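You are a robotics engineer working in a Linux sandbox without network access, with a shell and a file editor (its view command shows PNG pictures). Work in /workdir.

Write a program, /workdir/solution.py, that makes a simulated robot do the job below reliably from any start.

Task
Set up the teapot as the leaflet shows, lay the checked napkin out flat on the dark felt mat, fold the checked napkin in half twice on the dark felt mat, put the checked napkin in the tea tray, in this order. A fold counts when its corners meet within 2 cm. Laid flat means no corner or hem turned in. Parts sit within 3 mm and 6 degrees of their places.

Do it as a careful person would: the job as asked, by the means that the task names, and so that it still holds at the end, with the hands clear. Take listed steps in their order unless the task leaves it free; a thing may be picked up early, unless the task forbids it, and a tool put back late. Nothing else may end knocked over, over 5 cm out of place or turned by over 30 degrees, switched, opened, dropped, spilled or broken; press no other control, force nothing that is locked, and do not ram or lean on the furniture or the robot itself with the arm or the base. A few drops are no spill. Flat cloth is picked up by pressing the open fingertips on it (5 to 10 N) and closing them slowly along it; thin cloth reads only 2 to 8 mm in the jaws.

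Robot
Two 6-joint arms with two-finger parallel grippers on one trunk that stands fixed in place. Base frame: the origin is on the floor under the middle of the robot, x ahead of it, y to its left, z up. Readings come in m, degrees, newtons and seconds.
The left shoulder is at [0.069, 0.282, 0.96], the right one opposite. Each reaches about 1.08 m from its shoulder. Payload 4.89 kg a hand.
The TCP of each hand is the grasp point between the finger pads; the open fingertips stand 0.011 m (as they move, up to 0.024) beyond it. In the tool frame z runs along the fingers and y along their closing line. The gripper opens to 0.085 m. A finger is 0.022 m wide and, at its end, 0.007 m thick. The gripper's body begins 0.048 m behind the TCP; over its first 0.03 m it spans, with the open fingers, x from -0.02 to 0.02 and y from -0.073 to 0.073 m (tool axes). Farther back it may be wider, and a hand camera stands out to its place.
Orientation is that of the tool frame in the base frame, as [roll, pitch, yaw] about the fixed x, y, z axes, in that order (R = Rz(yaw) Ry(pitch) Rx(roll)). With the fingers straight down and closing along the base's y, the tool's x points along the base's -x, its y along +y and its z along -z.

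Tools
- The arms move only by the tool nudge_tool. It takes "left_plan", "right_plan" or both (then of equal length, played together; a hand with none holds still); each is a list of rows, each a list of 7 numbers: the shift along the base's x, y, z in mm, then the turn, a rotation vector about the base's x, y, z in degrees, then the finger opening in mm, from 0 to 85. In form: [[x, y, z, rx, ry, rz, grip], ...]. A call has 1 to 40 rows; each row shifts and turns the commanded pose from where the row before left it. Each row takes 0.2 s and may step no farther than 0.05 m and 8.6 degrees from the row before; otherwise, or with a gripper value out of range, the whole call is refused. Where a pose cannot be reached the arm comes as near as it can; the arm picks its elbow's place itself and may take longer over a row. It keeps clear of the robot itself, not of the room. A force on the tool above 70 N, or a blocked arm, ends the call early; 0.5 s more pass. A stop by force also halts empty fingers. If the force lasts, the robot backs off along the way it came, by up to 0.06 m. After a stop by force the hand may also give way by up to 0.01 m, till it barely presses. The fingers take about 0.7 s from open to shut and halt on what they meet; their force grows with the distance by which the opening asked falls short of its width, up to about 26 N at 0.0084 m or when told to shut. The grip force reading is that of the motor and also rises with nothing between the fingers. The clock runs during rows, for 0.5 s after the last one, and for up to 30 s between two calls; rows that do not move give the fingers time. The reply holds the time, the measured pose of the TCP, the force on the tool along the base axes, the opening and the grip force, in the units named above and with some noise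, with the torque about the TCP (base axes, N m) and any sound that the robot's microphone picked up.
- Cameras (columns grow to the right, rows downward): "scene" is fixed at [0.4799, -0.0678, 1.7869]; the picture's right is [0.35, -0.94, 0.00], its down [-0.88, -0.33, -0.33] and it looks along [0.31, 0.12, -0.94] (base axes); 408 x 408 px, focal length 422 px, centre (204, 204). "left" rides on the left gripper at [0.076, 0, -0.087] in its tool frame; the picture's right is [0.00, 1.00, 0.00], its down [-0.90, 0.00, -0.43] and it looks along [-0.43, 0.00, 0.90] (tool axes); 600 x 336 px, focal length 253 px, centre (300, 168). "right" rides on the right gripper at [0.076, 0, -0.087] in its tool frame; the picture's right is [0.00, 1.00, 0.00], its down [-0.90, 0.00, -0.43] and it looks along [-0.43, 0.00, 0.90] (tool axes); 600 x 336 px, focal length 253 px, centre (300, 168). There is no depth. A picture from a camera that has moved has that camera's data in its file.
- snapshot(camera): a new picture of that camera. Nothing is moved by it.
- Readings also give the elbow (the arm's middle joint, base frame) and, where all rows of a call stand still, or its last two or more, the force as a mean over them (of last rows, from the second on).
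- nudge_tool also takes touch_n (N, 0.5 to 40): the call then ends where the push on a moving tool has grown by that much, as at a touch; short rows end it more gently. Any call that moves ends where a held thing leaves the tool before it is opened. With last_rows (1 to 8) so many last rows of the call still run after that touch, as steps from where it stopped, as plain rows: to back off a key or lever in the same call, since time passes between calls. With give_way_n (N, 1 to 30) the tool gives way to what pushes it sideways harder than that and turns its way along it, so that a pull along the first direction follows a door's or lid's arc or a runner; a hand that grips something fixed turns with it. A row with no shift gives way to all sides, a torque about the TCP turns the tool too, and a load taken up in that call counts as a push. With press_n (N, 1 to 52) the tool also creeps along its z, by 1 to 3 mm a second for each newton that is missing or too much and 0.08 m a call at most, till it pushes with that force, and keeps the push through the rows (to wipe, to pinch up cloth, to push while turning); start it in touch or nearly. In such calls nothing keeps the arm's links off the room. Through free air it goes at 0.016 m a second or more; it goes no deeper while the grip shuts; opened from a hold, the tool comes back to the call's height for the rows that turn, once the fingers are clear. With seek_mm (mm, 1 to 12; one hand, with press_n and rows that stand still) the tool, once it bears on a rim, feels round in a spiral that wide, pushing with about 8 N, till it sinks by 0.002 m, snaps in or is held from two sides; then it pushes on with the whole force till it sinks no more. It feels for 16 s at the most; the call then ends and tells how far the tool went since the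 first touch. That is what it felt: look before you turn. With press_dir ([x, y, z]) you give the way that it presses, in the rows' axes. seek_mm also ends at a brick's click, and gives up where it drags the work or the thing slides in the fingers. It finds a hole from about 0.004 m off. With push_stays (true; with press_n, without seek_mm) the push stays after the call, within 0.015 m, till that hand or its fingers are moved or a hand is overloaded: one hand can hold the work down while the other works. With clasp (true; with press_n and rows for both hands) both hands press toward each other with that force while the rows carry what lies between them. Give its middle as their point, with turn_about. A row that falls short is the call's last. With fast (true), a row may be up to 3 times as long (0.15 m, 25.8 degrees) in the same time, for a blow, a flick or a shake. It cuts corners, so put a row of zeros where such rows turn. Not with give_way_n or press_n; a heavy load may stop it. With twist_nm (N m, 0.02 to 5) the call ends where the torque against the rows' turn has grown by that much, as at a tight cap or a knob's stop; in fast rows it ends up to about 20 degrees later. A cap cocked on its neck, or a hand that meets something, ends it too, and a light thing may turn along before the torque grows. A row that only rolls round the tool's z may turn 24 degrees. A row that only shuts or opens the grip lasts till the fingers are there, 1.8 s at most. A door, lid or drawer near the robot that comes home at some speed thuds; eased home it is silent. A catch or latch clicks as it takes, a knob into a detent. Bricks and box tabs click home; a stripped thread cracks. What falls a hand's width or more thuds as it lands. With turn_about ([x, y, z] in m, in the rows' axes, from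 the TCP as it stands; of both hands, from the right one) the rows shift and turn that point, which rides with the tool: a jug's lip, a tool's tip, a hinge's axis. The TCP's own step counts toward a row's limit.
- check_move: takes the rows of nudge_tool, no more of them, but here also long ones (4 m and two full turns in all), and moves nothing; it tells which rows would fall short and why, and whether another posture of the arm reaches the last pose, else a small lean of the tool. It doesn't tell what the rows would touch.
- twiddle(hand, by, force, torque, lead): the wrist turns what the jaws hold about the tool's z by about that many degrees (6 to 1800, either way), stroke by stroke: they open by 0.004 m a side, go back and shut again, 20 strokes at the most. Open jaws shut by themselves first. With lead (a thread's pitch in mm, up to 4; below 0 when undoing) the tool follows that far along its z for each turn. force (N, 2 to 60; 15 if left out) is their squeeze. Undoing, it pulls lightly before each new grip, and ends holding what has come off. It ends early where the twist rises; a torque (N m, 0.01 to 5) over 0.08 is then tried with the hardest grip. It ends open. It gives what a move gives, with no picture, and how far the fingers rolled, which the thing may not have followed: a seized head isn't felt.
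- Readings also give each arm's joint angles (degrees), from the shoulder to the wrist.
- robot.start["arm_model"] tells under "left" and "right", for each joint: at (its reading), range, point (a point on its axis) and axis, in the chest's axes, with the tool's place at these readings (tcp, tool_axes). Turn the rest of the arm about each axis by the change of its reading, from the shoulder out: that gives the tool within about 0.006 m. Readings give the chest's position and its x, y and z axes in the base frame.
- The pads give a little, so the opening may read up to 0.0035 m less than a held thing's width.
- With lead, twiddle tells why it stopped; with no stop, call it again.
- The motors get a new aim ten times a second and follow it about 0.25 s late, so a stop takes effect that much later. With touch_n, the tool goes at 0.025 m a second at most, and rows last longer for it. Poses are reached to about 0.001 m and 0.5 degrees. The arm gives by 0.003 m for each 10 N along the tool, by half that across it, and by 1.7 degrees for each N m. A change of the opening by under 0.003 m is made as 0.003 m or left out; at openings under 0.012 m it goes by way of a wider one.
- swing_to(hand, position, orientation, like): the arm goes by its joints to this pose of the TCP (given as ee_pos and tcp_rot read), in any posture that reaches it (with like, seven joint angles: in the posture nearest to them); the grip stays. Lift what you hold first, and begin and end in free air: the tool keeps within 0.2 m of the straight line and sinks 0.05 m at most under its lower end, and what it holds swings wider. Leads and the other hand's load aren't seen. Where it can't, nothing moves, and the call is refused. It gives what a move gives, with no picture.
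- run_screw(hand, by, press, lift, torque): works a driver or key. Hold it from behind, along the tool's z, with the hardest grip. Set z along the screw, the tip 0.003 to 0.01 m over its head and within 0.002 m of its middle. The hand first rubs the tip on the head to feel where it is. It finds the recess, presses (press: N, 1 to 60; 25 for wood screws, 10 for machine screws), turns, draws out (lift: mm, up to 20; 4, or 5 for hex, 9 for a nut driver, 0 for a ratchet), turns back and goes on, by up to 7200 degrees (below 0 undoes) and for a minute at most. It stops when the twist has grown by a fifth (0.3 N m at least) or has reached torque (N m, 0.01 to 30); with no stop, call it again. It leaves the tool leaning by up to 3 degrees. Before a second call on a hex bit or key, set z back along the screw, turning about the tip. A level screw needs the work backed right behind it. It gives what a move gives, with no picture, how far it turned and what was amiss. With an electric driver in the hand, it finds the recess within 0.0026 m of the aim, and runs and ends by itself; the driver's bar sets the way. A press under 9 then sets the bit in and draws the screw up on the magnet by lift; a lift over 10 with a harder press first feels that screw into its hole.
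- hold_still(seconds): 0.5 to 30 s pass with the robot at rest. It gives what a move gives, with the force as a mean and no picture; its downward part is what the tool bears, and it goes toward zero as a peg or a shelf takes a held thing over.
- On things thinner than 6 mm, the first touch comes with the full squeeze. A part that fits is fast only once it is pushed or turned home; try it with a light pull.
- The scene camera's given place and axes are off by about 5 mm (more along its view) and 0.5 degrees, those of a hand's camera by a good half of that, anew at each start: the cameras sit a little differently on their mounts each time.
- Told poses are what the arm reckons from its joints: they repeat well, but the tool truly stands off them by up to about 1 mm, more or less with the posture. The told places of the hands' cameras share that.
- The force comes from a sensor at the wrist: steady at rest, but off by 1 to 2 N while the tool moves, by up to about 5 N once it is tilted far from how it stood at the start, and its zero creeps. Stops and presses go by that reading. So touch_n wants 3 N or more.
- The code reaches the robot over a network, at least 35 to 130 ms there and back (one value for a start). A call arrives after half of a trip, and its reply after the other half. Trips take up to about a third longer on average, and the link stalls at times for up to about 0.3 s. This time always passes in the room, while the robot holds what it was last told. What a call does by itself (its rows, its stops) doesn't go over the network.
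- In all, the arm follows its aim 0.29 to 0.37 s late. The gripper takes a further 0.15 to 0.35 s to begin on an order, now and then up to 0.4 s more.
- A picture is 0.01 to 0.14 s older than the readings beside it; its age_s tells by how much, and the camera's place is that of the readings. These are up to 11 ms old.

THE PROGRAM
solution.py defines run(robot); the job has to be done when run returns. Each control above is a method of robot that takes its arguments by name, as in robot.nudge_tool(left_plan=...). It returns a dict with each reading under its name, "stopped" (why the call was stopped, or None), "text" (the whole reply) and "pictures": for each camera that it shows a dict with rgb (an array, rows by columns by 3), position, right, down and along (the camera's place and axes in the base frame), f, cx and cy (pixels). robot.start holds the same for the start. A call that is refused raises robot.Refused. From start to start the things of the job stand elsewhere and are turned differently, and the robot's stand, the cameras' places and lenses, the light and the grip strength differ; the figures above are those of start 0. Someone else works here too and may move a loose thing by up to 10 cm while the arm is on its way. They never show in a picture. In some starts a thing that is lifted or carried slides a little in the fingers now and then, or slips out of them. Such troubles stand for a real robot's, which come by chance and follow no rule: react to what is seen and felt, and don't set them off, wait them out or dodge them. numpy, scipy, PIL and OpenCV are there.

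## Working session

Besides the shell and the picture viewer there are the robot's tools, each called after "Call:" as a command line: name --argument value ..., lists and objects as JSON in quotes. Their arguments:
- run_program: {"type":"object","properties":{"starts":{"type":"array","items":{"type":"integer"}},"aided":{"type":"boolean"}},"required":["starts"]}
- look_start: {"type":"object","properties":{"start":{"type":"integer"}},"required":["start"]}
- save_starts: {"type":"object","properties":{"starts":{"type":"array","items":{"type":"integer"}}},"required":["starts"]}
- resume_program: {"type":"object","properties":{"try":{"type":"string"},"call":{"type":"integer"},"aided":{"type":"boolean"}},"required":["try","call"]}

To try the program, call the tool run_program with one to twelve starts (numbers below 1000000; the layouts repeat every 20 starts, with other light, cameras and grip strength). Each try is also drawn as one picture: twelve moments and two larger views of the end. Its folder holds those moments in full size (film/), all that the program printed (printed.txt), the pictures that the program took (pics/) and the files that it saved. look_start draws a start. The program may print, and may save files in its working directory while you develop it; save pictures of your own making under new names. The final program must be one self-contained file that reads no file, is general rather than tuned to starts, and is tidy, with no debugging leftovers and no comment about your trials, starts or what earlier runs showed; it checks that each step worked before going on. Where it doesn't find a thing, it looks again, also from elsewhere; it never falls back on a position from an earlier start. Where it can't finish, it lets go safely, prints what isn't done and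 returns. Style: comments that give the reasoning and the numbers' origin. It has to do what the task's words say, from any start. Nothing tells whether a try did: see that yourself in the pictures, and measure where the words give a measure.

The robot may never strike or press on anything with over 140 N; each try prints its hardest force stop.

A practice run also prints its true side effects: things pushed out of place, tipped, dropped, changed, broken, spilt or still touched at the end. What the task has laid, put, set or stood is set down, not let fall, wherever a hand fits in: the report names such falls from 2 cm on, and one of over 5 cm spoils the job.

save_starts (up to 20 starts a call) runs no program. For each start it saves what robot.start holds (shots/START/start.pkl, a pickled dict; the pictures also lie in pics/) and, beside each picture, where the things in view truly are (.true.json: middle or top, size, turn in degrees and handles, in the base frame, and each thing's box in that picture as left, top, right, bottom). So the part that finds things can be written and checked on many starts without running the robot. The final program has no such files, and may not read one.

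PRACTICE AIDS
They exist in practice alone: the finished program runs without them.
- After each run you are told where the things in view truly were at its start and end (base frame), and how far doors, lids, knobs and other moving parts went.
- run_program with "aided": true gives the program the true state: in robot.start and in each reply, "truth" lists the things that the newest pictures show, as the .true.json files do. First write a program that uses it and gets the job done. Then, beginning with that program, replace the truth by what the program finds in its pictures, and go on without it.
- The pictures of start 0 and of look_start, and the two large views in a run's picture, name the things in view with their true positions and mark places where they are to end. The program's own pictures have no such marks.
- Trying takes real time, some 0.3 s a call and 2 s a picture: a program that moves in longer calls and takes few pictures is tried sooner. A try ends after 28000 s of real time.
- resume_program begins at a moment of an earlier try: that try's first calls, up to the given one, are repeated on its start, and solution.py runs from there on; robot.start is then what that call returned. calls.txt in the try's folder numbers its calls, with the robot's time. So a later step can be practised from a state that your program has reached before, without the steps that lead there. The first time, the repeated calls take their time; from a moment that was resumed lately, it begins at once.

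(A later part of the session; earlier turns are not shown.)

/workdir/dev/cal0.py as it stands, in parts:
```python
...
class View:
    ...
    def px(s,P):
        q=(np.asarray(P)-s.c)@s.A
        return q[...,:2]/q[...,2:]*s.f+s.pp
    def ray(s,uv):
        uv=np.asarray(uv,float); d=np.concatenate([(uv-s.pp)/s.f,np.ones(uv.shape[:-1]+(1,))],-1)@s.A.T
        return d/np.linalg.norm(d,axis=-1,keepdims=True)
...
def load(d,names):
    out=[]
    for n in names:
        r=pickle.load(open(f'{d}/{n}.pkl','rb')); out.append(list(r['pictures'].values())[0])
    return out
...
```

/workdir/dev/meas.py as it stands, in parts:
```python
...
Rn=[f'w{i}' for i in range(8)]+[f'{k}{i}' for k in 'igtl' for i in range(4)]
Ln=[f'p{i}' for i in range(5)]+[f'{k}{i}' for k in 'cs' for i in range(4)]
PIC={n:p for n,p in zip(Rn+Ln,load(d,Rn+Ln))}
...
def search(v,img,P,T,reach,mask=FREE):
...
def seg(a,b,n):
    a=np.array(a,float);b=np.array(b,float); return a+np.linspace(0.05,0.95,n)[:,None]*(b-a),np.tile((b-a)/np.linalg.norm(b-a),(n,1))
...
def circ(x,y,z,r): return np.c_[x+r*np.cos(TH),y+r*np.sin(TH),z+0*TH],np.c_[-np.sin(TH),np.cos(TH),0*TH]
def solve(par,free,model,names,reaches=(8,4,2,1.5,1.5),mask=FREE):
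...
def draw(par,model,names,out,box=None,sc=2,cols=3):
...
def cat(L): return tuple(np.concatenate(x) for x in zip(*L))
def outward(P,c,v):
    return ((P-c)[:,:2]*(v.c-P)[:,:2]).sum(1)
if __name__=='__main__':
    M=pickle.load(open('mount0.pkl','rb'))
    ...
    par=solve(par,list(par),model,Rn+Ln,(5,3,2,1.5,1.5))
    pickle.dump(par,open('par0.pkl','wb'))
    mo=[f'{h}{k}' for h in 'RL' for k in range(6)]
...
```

View /workdir/v/a.png

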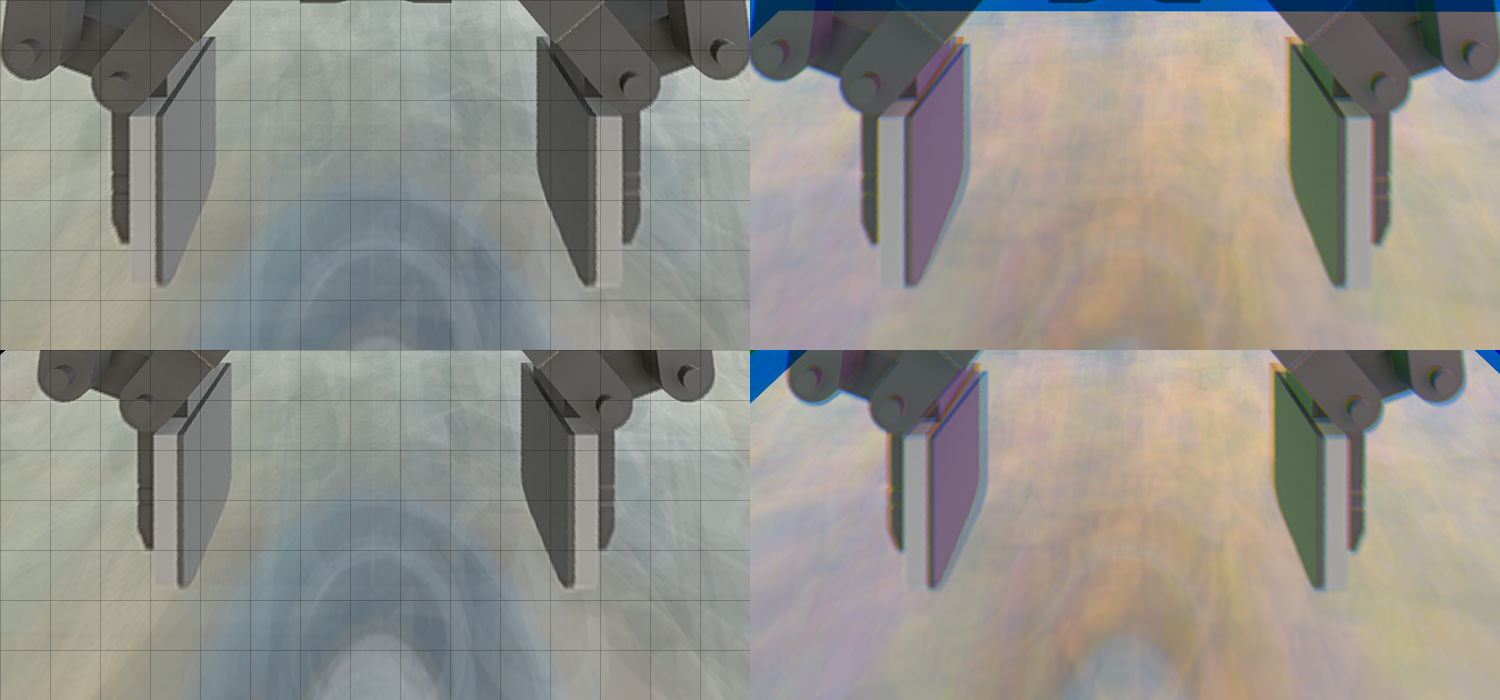

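```bash
cd /workdir/dev && python3 -c "
from meas import *
np.set_printoptions(suppress=True,precision=2,linewidth=150)
def rel(s,p,h):
    R=Rot.from_euler('xyz',s[h+'_tcp_rot'],degrees=True).as_matrix()
    return np.r_[R.T@(p['position']-s[h+'_ee_pos']),R.T@p['along'],R.T@p['right']]*1000
for i in range(4):
    s=pickle.load(open(f'../shots/{i}/start.pkl','rb'))
    for h in ('left','right'): print(i,h,rel(s,s['pictures'][h],h))
for n in Rn[:24:2]+Ln[:13:2]:
    r=pickle.load(open(f'{d}/{n}.pkl','rb')); h=list(r['pictures'])[0]
    print(n,h,rel(r['last'],r['pictures'][h],h))
"; grep -E '^go' ../runs/004_start0/printed.txt | head -12
```

```text
0 left [  75.35   -0.9   -86.67 -429.78   -1.1   902.95   -1.2  1000.      0.7 ]
0 right [  76.3    0.4  -87.2 -430.    -0.5  902.8   -1.4 1000.    -0.2]
1 left [  77.8   -0.4  -86.8 -430.7    0.1  902.5   -1.7 1000.    -0.9]
1 right [  76.    -0.1  -87.5 -431.1   -0.1  902.3   -2.4 1000.    -1.1]
2 left [  75.7    1.4  -86.4 -429.5    0.9  903.    -1.6 1000.    -1.8]
2 right [  76.55   -0.23  -87.73 -429.52    1.75  903.05    0.04 1000.     -1.9 ]
3 left [  77.1    -0.43  -86.2  -430.8    -1.65  902.4     0.75 1000.      2.2 ]
3 right [  75.8    0.1  -87.3 -430.    -1.9  902.8   -1.  1000.     1.6]
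w0 right [  76.25    0.2   -87.43 -429.42   -0.3   903.15   -1.1  1000.     -0.2 ]
w2 right [  76.23    0.09  -87.32 -429.41    0.15  903.1    -1.18  999.96   -0.81]
w4 right [  75.87    0.31  -87.25 -428.68   -0.51  903.45   -0.42 1000.03    0.27]
w6 right [  76.81    0.28  -87.36 -430.98   -0.39  902.32    0.16  999.97    0.61]
i0 right [  76.28    0.46  -87.67 -428.93    0.1   903.38   -0.55  999.94   -0.4 ]
i2 right [  76.57    0.11  -87.5  -430.59   -1.13  902.46   -0.54 1000.08    0.94]
g0 right [  76.42    0.    -87.83 -429.53    0.79  903.02   -0.34  999.96   -1.14]
g2 right [  76.25    0.59  -87.53 -429.67   -0.42  902.95   -1.44  999.98   -0.24]
t0 right [  76.36    0.08  -87.67 -429.     -0.24  903.36   -0.88 1000.     -0.13]
t2 right [  76.48    0.    -87.53 -430.45    0.07  902.66    0.22 1000.01    0.06]
l0 right [  76.34   -0.55  -87.27 -428.92    0.71  903.34    0.51 1000.     -0.46]
l2 right [  76.37   -0.19  -87.4  -429.5    -0.07  902.97    0.56 1000.02    0.36]
p0 left [  75.82   -0.83  -87.   -429.96   -1.22  902.76   -0.11 1000.07    1.3 ]
p2 left [  74.98    0.24  -86.14 -430.53   -1.51  902.58    0.2  1000.      1.67]
p4 left [  76.07   -0.99  -86.49 -429.93   -0.88  902.9    -0.56  999.96    0.69]
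c1 left [  75.44   -0.78  -86.35 -429.84   -0.17  902.95   -0.25 1000.01    0.11]
c3 left [  76.42   -1.17  -86.46 -429.08   -1.19  903.21   -0.75 1000.01    1.02]
s1 left [  75.77   -1.07  -85.96 -429.64   -0.79  903.02   -0.    999.99    0.96]
s3 left [  75.45   -0.94  -86.06 -429.36   -1.23  903.12   -0.3  1000.05    1.24]
go right [ 0.961  -0.26    0.8636] [0.9599, -0.2599, 0.8634] [-180.0, 0.1, -180.0] [-0.4, -0.3, 0.3] [0.06, -0.05, 0.02] 0.0853 None t 3.7 real 2.5
go right [ 0.9801 -0.26    0.8543] [0.96, -0.2599, 0.8635] [-180.0, 0.1, -180.0] [-0.3, -0.1, 0.2] [0.03, -0.04, 0.02] 0.0853 None t 4.8 real 0.8
go right [ 0.9534 -0.2701  0.8523] [0.9537, -0.2704, 0.8526] [-180.0, 10.1, -150.0] [0.6, 0.2, 0.1] [-0.04, 0.09, 0.01] 0.0853 None t 6.9 real 1.3
go right [ 0.9534 -0.2499  0.8523] [0.9541, -0.2493, 0.8524] [179.8, 10.2, 149.9] [0.0, -0.1, -0.3] [0.01, -0.03, 0.04] 0.0853 None t 9.8 real 1.8
go right [ 0.9073 -0.26    0.8517] [0.9069, -0.2602, 0.8522] [-179.5, 29.8, -179.7] [2.2, 1.1, -1.0] [-0.15, 0.18, -0.05] 0.0853 None t 12.0 real 1.4
go right [ 0.8735 -0.26    0.8275] [0.874, -0.2598, 0.8274] [179.6, 49.9, 179.7] [3.8, 1.2, -1.4] [-0.17, 0.18, -0.12] 0.0853 None t 13.9 real 1.2
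go right [ 0.966  -0.2513  0.8636] [0.9632, -0.2525, 0.8624] [179.3, 1.0, 120.9] [0.0, -0.4, 0.4] [0.06, -0.01, 0.02] 0.0853 None t 17.2 real 2.3
go right [ 0.9594 -0.2739  0.8624] [0.9585, -0.2733, 0.8627] [179.7, 5.0, -129.7] [0.0, 0.3, 0.5] [-0.05, 0.02, 0.01] 0.0853 None t 21.2 real 2.5
go right [ 0.8  -0.2   0.95] [0.8008, -0.1999, 0.9506] [-179.7, 0.1, 180.0] [0.1, -0.4, 0.3] [0.07, 0.01, 0.02] 0.0853 None t 23.6 real 1.5
go right [ 0.8821 -0.0289  0.8544] [0.8484, -0.0967, 0.8913] [-179.1, -11.8, -168.1] [-1.3, -0.8, 0.5] [0.14, -0.19, 0.01] 0.0853 None t 25.4 real 1.7
go right [ 0.8409 -0.0439  0.8553] [0.841, -0.0441, 0.8554] [180.0, 10.0, -160.0] [0.4, -0.1, 0.4] [-0.01, 0.04, 0.02] 0.0853 None t 27.4 real 1.1
go right [ 0.8551 -0.0342  0.8576] [0.8553, -0.0339, 0.8571] [179.9, -0.3, 150.1] [-0.6, -0.4, 0.4] [0.05, -0.11, 0.01] 0.0853 None t 30.1 real 1.5
```

```bash
cd /workdir/dev && cat > fing2.py <<'EOF'
from meas import *
np.set_printoptions(suppress=True,precision=2,linewidth=150)
def nominal(names):
    acc=[]
    for n in names:
        r=pickle.load(open(f'{d}/{n}.pkl','rb')); h=list(r['pictures'])[0]; s=r['last']; p=r['pictures'][h]
        R=Rot.from_euler('xyz',s[h+'_tcp_rot'],degrees=True).as_matrix()
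        acc.append([R.T@(p['position']-s[h+'_ee_pos']),R.T@p['right'],R.T@p['down'],R.T@p['along']])
    return dict(zip(['position','right','down','along'],np.mean(acc,0)),f=253.,cx=300.,cy=168.)
mean={h:np.array([PIC[n]['rgb'] for n in N]).mean(0).astype(np.float32) for h,N in (('R',Rn),('L',Ln))}
M={'R':[0.23,0.92,-4.46,3.08,2.42,-5.07],'L':[3.2,1.3,2.7,-5.65,-1.0,-1.0]}
V={h:View(dict(nominal(N),rgb=mean[h]),np.array(M[h])/1000) for h,N in (('R',Rn[:24]),('L',Ln[:13]))}
for h in V: print(h,V[h].c*1000,V[h].A.T*1000)
def onx(u,X):
    v=V['R']; r=v.ray(np.array([u[0]/2.5-0.3,u[1]/2.5+150-0.3])); return v.c+r*(X-v.c[0])/r[0]
S=[((392,274),(482,149),.011),((428,274),(506,149),.011),((392,279),(421,279),.011),((533,232),(470,377),-.011),((528,160),(536,205),None),
((444,388),(472,452),-.0175),((35,448),(115,360),.0175),((240,340),(288,329),.007),((370,274),(403,225),.0075),((490,142),(512,142),.011),((175,327),(205,324),.0175),((330,292),(365,283),.0175)]
segs=[]
for a,b,X in S:
    if X is None: segs.append([[.005,-.0425,.0074],[-.006,-.0425,.0074]])
    else: segs.append([onx(a,X),onx(b,X)])
segs=np.array(segs)[:10]
def pts(segs,n=12):
    L=[]
    for sg in (1,-1):
        for a,b in segs*[1,sg,1]: L.append(seg(a,b,n))
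    return cat(L)
IM={h:cv2.GaussianBlur(mean[h],(0,0),0.7) for h in V}
s0=segs.copy()
for reach in (3,2,1.5,1.5):
    P,T=pts(segs); obs={h:search(V[h],IM[h],P,T,reach,None) for h in V}
    def res(x):
        sg=s0+x[:len(s0)*6].reshape(-1,2,3)*1e-3
        P,T=pts(sg); return np.r_[np.concatenate([((V[h].px(P)-obs[h][0])*obs[h][1]).sum(1)*obs[h][2]*(1 if h=='R' else 0.5) for h in V]),x*0.3]
    o=least_squares(res,np.zeros(len(s0)*6),loss='soft_l1',f_scale=0.3); segs=s0+o.x.reshape(-1,2,3)*1e-3
r=o.fun[:-len(o.x)].reshape(2,2,-1,12)
print(r.mean(3).round(2)); print((segs*1000).round(1).reshape(-1,6))
pickle.dump(segs,open('segs.pkl','wb'))
im=cv2.resize(np.clip(255*(mean['L']/255)**0.7,0,255).astype(np.uint8)[:,:,::-1],None,fx=2.5,fy=2.5,interpolation=cv2.INTER_CUBIC)
for u in V['L'].px(pts(segs)[0]): cv2.circle(im,tuple(((u+0.5)*2.5-0.5).round().astype(int).tolist()),1,(0,0,255),-1)
cv2.imwrite('../v/a.png',im[450:])
EOF
python3 fing2.py
```

```text
R [ 77.28   0.36 -91.88] [[   5.06  999.99    0.01]
 [-904.32    4.58 -426.83]
 [-426.82    2.16  904.33]]
L [ 73.28   2.54 -84.41] [[   0.23 1000.      2.35]
 [-900.52    1.23 -434.82]
 [-434.82   -2.01  900.52]]
[[[-0.42 -0.59  0.    0.4   0.41  0.18 -0.5  -0.06 -0.53 -0.29]
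  [-0.24 -0.18  0.    0.4   0.36  0.18 -0.5  -0.06 -0.22  0.35]]

 [[ 0.37  0.32  0.   -0.68 -0.02  0.    0.    0.    0.2   0.38]
  [ 0.31  0.    0.   -0.65  0.    0.   -0.01  0.    0.   -0.54]]]
[[ 12.5 -48.  -26.3  12.3 -48.3   3.7]
 [ 12.4 -43.2 -26.3  12.4 -43.1   3.7]
 [ 10.9 -48.3 -27.3  10.9 -44.3 -27.3]
 [-10.  -42.1   6.7  -9.6 -41.9 -25.5]
 [  5.  -41.7   7.9  -6.  -41.7   7.8]
 [-17.7 -49.1 -22.8 -17.7 -40.4 -33. ]
 [ 17.3 -66.7 -54.5  17.5 -67.7 -45.1]
 [  7.  -65.6 -33.8   7.1 -60.6 -32. ]
 [  8.9 -54.5 -22.8   8.4 -54.8 -12.4]
 [ 11.3 -47.    6.8  10.7 -43.1   6.3]]
```

View /workdir/v/a.png

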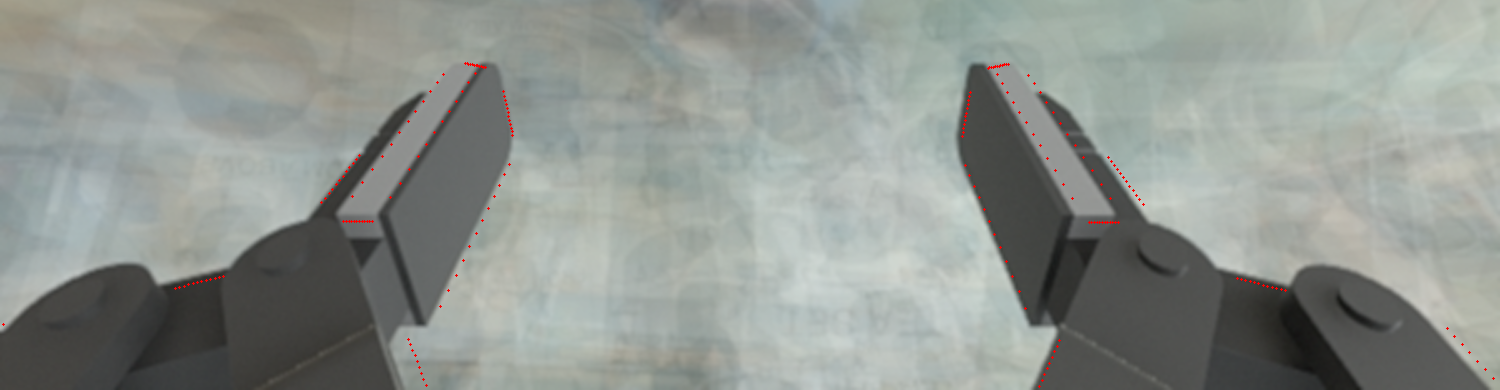

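```bash
cd /workdir/dev && python3 - <<'EOF'
s=open('fing2.py').read()
s=s.replace("View(dict(nominal(N),rgb=mean[h])","View(dict(position=[.07645,0,-.087],right=[0,1,0],down=[-.90259,0,-.4305],along=[-.4305,0,.90259],f=253.,cx=300.,cy=168.,rgb=mean[h])")
s=s.replace("for reach in (3,2,1.5,1.5)","for reach in (2,2,1.5,1.5)")
open('fing2.py','w').write(s)
EOF
python3 fing2.py
```

```text
R [ 77.54   0.23 -91.42] [[   5.62  999.98   -0.01]
 [-903.9     5.07 -427.72]
 [-427.71    2.41  903.91]]
L [ 74.11   3.2  -85.12] [[   0.47 1000.      1.33]
 [-900.14    1.   -435.59]
 [-435.59   -1.    900.14]]
[[[-0.34 -0.36 -0.17  0.46  0.21  0.01 -0.44 -0.26 -0.35 -0.36]
  [-0.04 -0.07  0.1   0.05  0.21  0.01 -0.22  0.1  -0.09  0.28]]

 [[ 0.13  0.11  0.27 -0.16  0.17  0.   -0.06  0.51  0.05  0.27]
  [-0.37 -0.28 -0.56  0.4   0.16  0.   -0.37 -0.6  -0.33 -0.44]]]
[[ 11.9 -48.7 -25.8  11.7 -48.8   4.3]
 [ 11.3 -44.  -25.7  11.4 -43.9   4.3]
 [  8.8 -48.3 -24.6  10.  -44.4 -25.6]
 [-10.9 -42.7   7.2 -10.7 -42.6 -25. ]
 [  5.  -42.2   9.5  -6.  -42.2   9.4]
 [-17.5 -49.2 -22.3 -17.5 -40.5 -32.5]
 [ 17.6 -66.7 -54.   17.5 -67.9 -44.6]
 [  6.3 -66.1 -32.4   6.4 -61.  -30.6]
 [  8.  -55.4 -22.3   7.8 -55.4 -11.9]
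 [ 11.4 -47.2   7.2  10.8 -43.3   6.8]]
```

View /workdir/v/a.png

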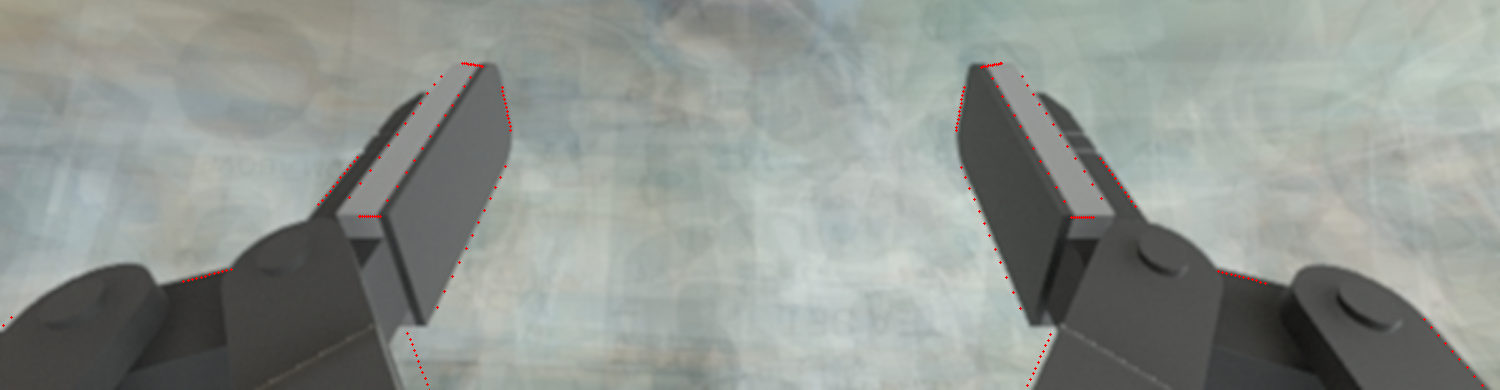

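```bash
cd /workdir/dev && cat > side.py <<'EOF'
from meas import *
ML=np.array([3.2,1.3,2.7,-5.65,-1.0,-1.0])/1000; MR=np.array([0.23,0.92,-4.46,3.08,2.42,-5.07])/1000
def V(n): return View(PIC[n],MR if n in Rn else ML)
def cut(n,c,dirn,u0,u1,z0,z1,res=0.2):
    v=V(n); c=np.array(c)
    if dirn is None:
        t=c-v.c; dirn=np.degrees(np.arctan2(t[1],t[0]))-90
    e=np.array([np.cos(np.radians(dirn)),np.sin(np.radians(dirn)),0])
    u,z=np.meshgrid(np.arange(u0,u1,res),np.arange(z1,z0,-res))
    uv=v.px(c+(u[...,None]*e+z[...,None]*[0,0,1])/1000).astype(np.float32)
    im=cv2.remap(v.rgb[:,:,::-1].copy(),uv[...,0],uv[...,1],cv2.INTER_CUBIC).astype(float)
    for k in range(int(np.ceil(u0/10))*10,u1,10): im[:,int((k-u0)/res)]=0.6*im[:,int((k-u0)/res)]+0.4*np.array([0,0,255] if k==0 else [0,255,255])
    for k in range(int(np.ceil(z0/10+.01))*10,z1,10): im[int((z1-k)/res)]=0.6*im[int((z1-k)/res)]+0.4*np.array([0,0,255] if k==0 else [0,255,255])
    return im.astype(np.uint8)
if __name__=='__main__':
    par=pickle.load(open('par0.pkl','rb'))
    par.update({f'L{k}':ML[k] for k in range(6)}); par.update({f'R{k}':MR[k] for k in range(6)})
    par.update(px=0.955,py=0.131,pz=0.819,po=0.028,pi=0.024)
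    def model(q,v):
        return cat([(*circ(q['px'],q['py'],q['pz'],q[r]),np.ones(60,bool)) for r in ('po','pi')])
    par=solve(par,['px','py','pz','po','pi'],model,['p0','p1','p2','p4','L1'],(6,4,3,2,1.5,1.5))
    c=(par['px'],par['py'],0.7423)
    a=np.hstack([cut('p3',c,-160,-100,100,-5,85),cut('s3',(0.860,-0.038,0.7423),None,-50,50,-5,85)])
    b=np.hstack([cut('p2',c,-160,-100,100,-5,85),cut('s2',(0.784,0.053,0.7423),None,-50,50,-5,85)])
    e=np.hstack([cut('s1',(0.765,-0.061,0.7423),None,-40,40,-15,55),cut('s0',(0.672,-0.0075,0.7423),None,-40,40,-15,55),cut('w5',(0.971,-0.26,0.7475),None,-70,70,-15,55)])
    cv2.imwrite('../v/a.png',np.vstack([a,b,e]))
EOF
python3 side.py
```

```text
n 587 med 0.405 px=951.27 py=131.02 pz=818.89 po=25.47 pi=25.47
```

View /workdir/v/a.png

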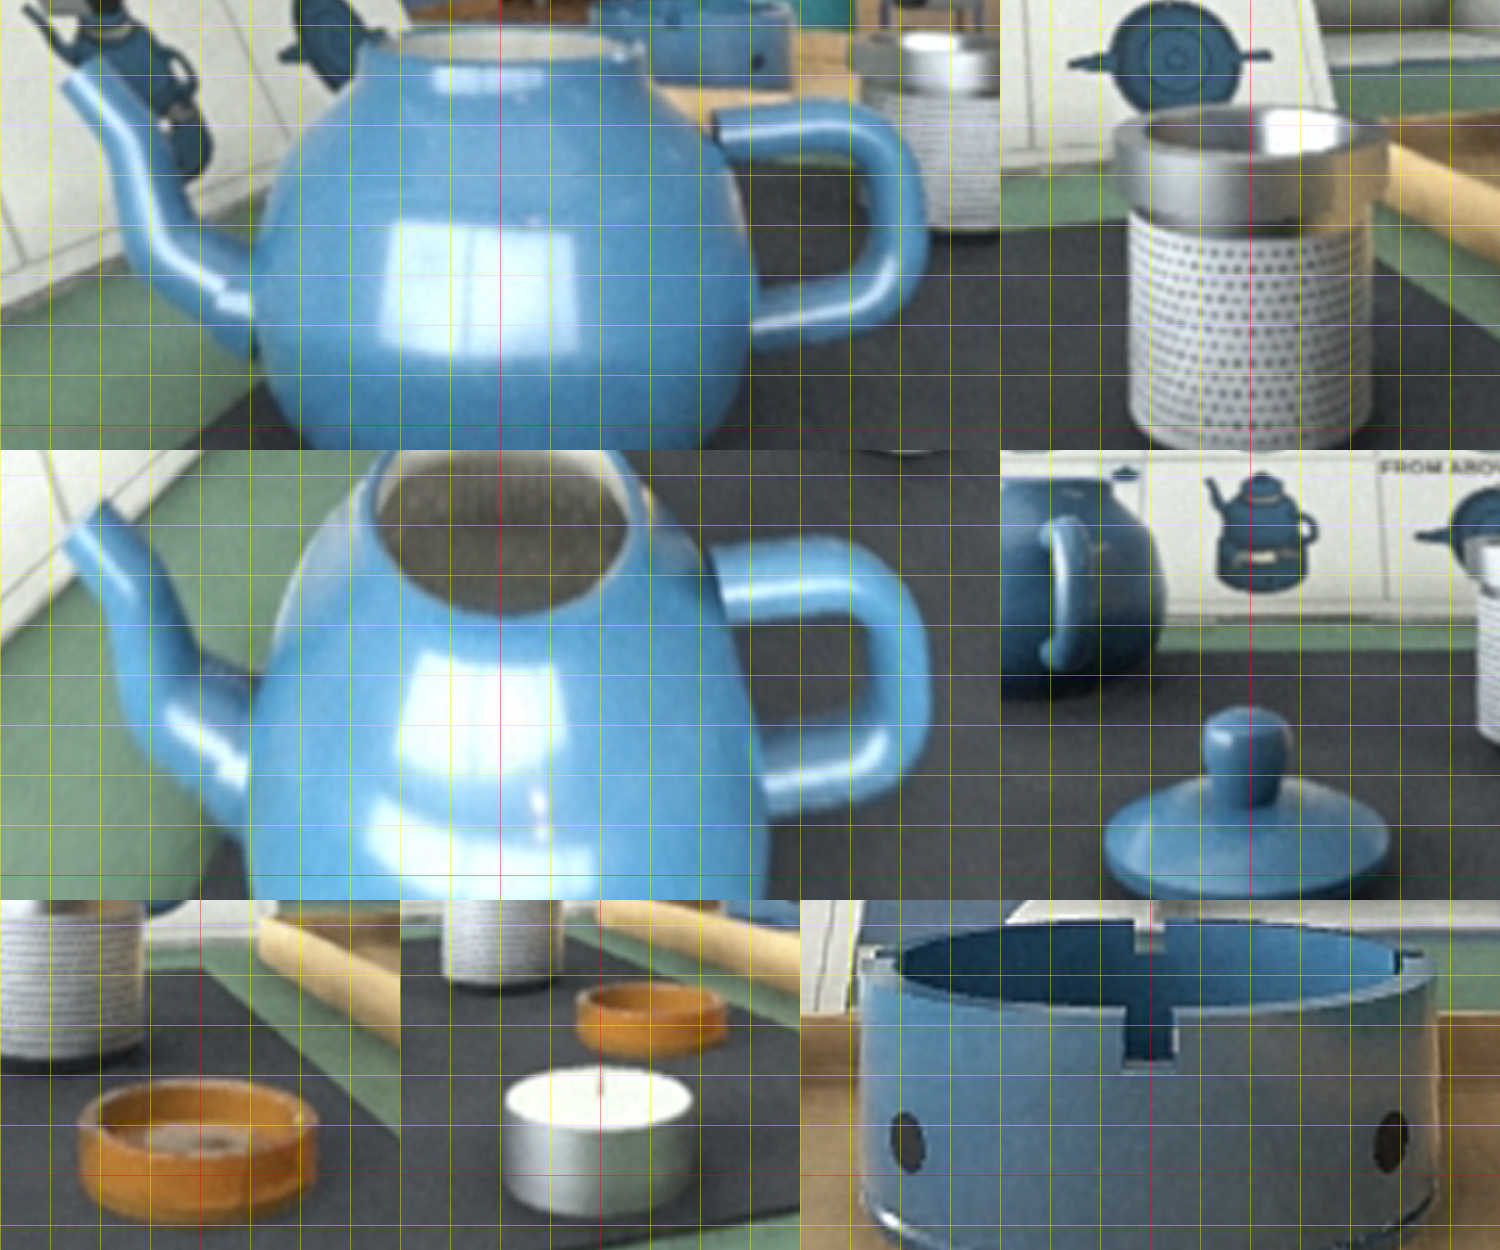

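```bash
cd /workdir/dev && cat > meas2.py <<'EOF'
from side import *
par=pickle.load(open('par0.pkl','rb'))
par.update({f'L{k}':ML[k] for k in range(6)}); par.update({f'R{k}':MR[k] for k in range(6)})
def rings(spec,minel=0.5):
    def model(q,v):
        L=[]
        for x,y,z,r,side in spec:
            P,T=circ(q[x],q[y],q[z],q[r]); o=outward(P,np.array([q[x],q[y],0]),v)
            vis=np.full(60,(v.c[2]-q[z])>minel*np.linalg.norm(v.c-P[0]) and np.linalg.norm(v.c-P[0])<0.26)
            if side: vis&=(o*side>0)
            L.append((P,T,vis))
        return cat(L)
    return model
par.update(gx=.765,gy=-.06,gz=.7575,go=.0235,gi=.020,gb=.7445,gf=.7475)
mg=rings([('gx','gy','gz','go',0),('gx','gy','gz','gi',0),('gx','gy','gb','go',1),('gx','gy','gf','gi',-1)])
solve(par,['gx','gy','gz','go','gi','gb','gf'],mg,Rn,(2,1.5,1.5,1.5))
par.update(rz=.7545,ri=.025,ro=.0275,fz=.7515,wx=.97096,wy=-.25983,wz=.79157,wo=.056,wi=.0498)
mw=rings([('wx','wy','rz','ri',0),('wx','wy','rz','ro',0),('wx','wy','wz','wo',0),('wx','wy','wz','wi',0),('wx','wy','fz','wi',-1)],0.75)
solve(par,['rz','ri','ro','fz'],mw,Rn,(2,1.5,1.5,1.5))
par.update(lx=.784,ly=.054,lz=.7525,lo=.028,lb=.7505,kz=.773,kr=.0085)
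ml=rings([('lx','ly','lz','lo',-1),('lx','ly','lb','lo',1),('lx','ly','kz','kr',0)])
solve(par,['lx','ly','lz','lo','lb','kz','kr'],ml,Rn,(3,2,1.5,1.5))
par.update(px=0.9513,py=0.131,pz=0.8185,po=0.0282,pi=0.0254)
mp=rings([('px','py','pz','po',-1),('px','py','pz','pi',0)])
solve(par,['px','py','pz','po','pi'],mp,Ln,(1.5,1.5,1.5))
par.update(ib=.7445,ir=.024,ic=.7925,ix=.85954,iy=-.03685,iz=.8047)
def mi(q,v):
    c=np.array([q['ix'],q['iy'],0]); L=[rings([('ix','iy','iz','io',0),('ix','iy','iz','ii',0),('ix','iy','ib','ir',1),('ix','iy','ic','io',1)],0.3)(q,v)]
    t=(v.c-c)[:2]; ph=np.arctan2(t[1],t[0]); a=np.arccos(min(1,q['ir']/np.linalg.norm(t)))
    for s in (1,-1):
        e=c+q['ir']*np.array([np.cos(ph+s*a),np.sin(ph+s*a),0]); L.append((*seg(e+[0,0,.748],e+[0,0,.775],12),np.full(12,L[0][2].any())))
    return cat(L)
solve(par,['ix','iy','iz','io','ii','ib','ir','ic'],mi,Rn,(2,1.5,1.5))
par.update(cx=.703,cy=.219,cz=.7563,ca=np.radians(25),ct=.0017,cl=.06)
def mc(q,v):
    L=[]
    for k in range(4):
        a=q['ca']+k*np.pi/2; e=np.array([np.cos(a),np.sin(a),0]); n=np.array([-e[1],e[0],0]); c=np.array([q['cx'],q['cy'],q['cz']])
        for s in (1,-1): L.append((*seg(c+.006*e+s*q['ct']*n,c+.058*e+s*q['ct']*n,12),np.ones(12,bool)))
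        L.append((*seg(c+q['cl']*e-.0005*n,c+q['cl']*e+.0005*n,2),np.ones(2,bool)))
    return cat(L)
solve(par,['cx','cy','cz','ca','ct','cl'],mc,['c0','c1'],(2,1.5,1.5,1.5))
def crop(n,model,box):
    draw(par,model,[n],'/tmp/x.png',box,int(250/box),1); return cv2.resize(cv2.imread('/tmp/x.png'),(500,500))
cv2.imwrite('../v/a.png',np.vstack([np.hstack([crop('w0',mw,50),crop('g1',mg,41),crop('l1',ml,50)]),np.hstack([crop('p0',mp,50),crop('i1',mi,62),crop('c0',mc,83)])]))
EOF
python3 meas2.py
```

```text
n 2206 med 0.284 gx=765.23 gy=-59.55 gz=757.44 go=23.35 gi=20.57 gb=746.66 gf=747.01
n 1104 med 0.331 rz=754.60 ri=25.17 ro=26.68 fz=753.89
n 845 med 0.147 lx=783.61 ly=54.87 lz=754.85 lo=28.01 lb=754.84 kz=775.91 kr=8.00
n 262 med 0.358 px=951.05 py=131.08 pz=818.97 po=27.82 pi=25.32
n 1624 med 0.161 ix=859.50 iy=-36.83 iz=804.75 io=27.50 ii=21.72 ib=743.21 ir=23.83 ic=795.05
n 208 med 0.191 cx=702.51 cy=219.45 cz=755.58 ca=444.39 ct=2.07 cl=59.82
```

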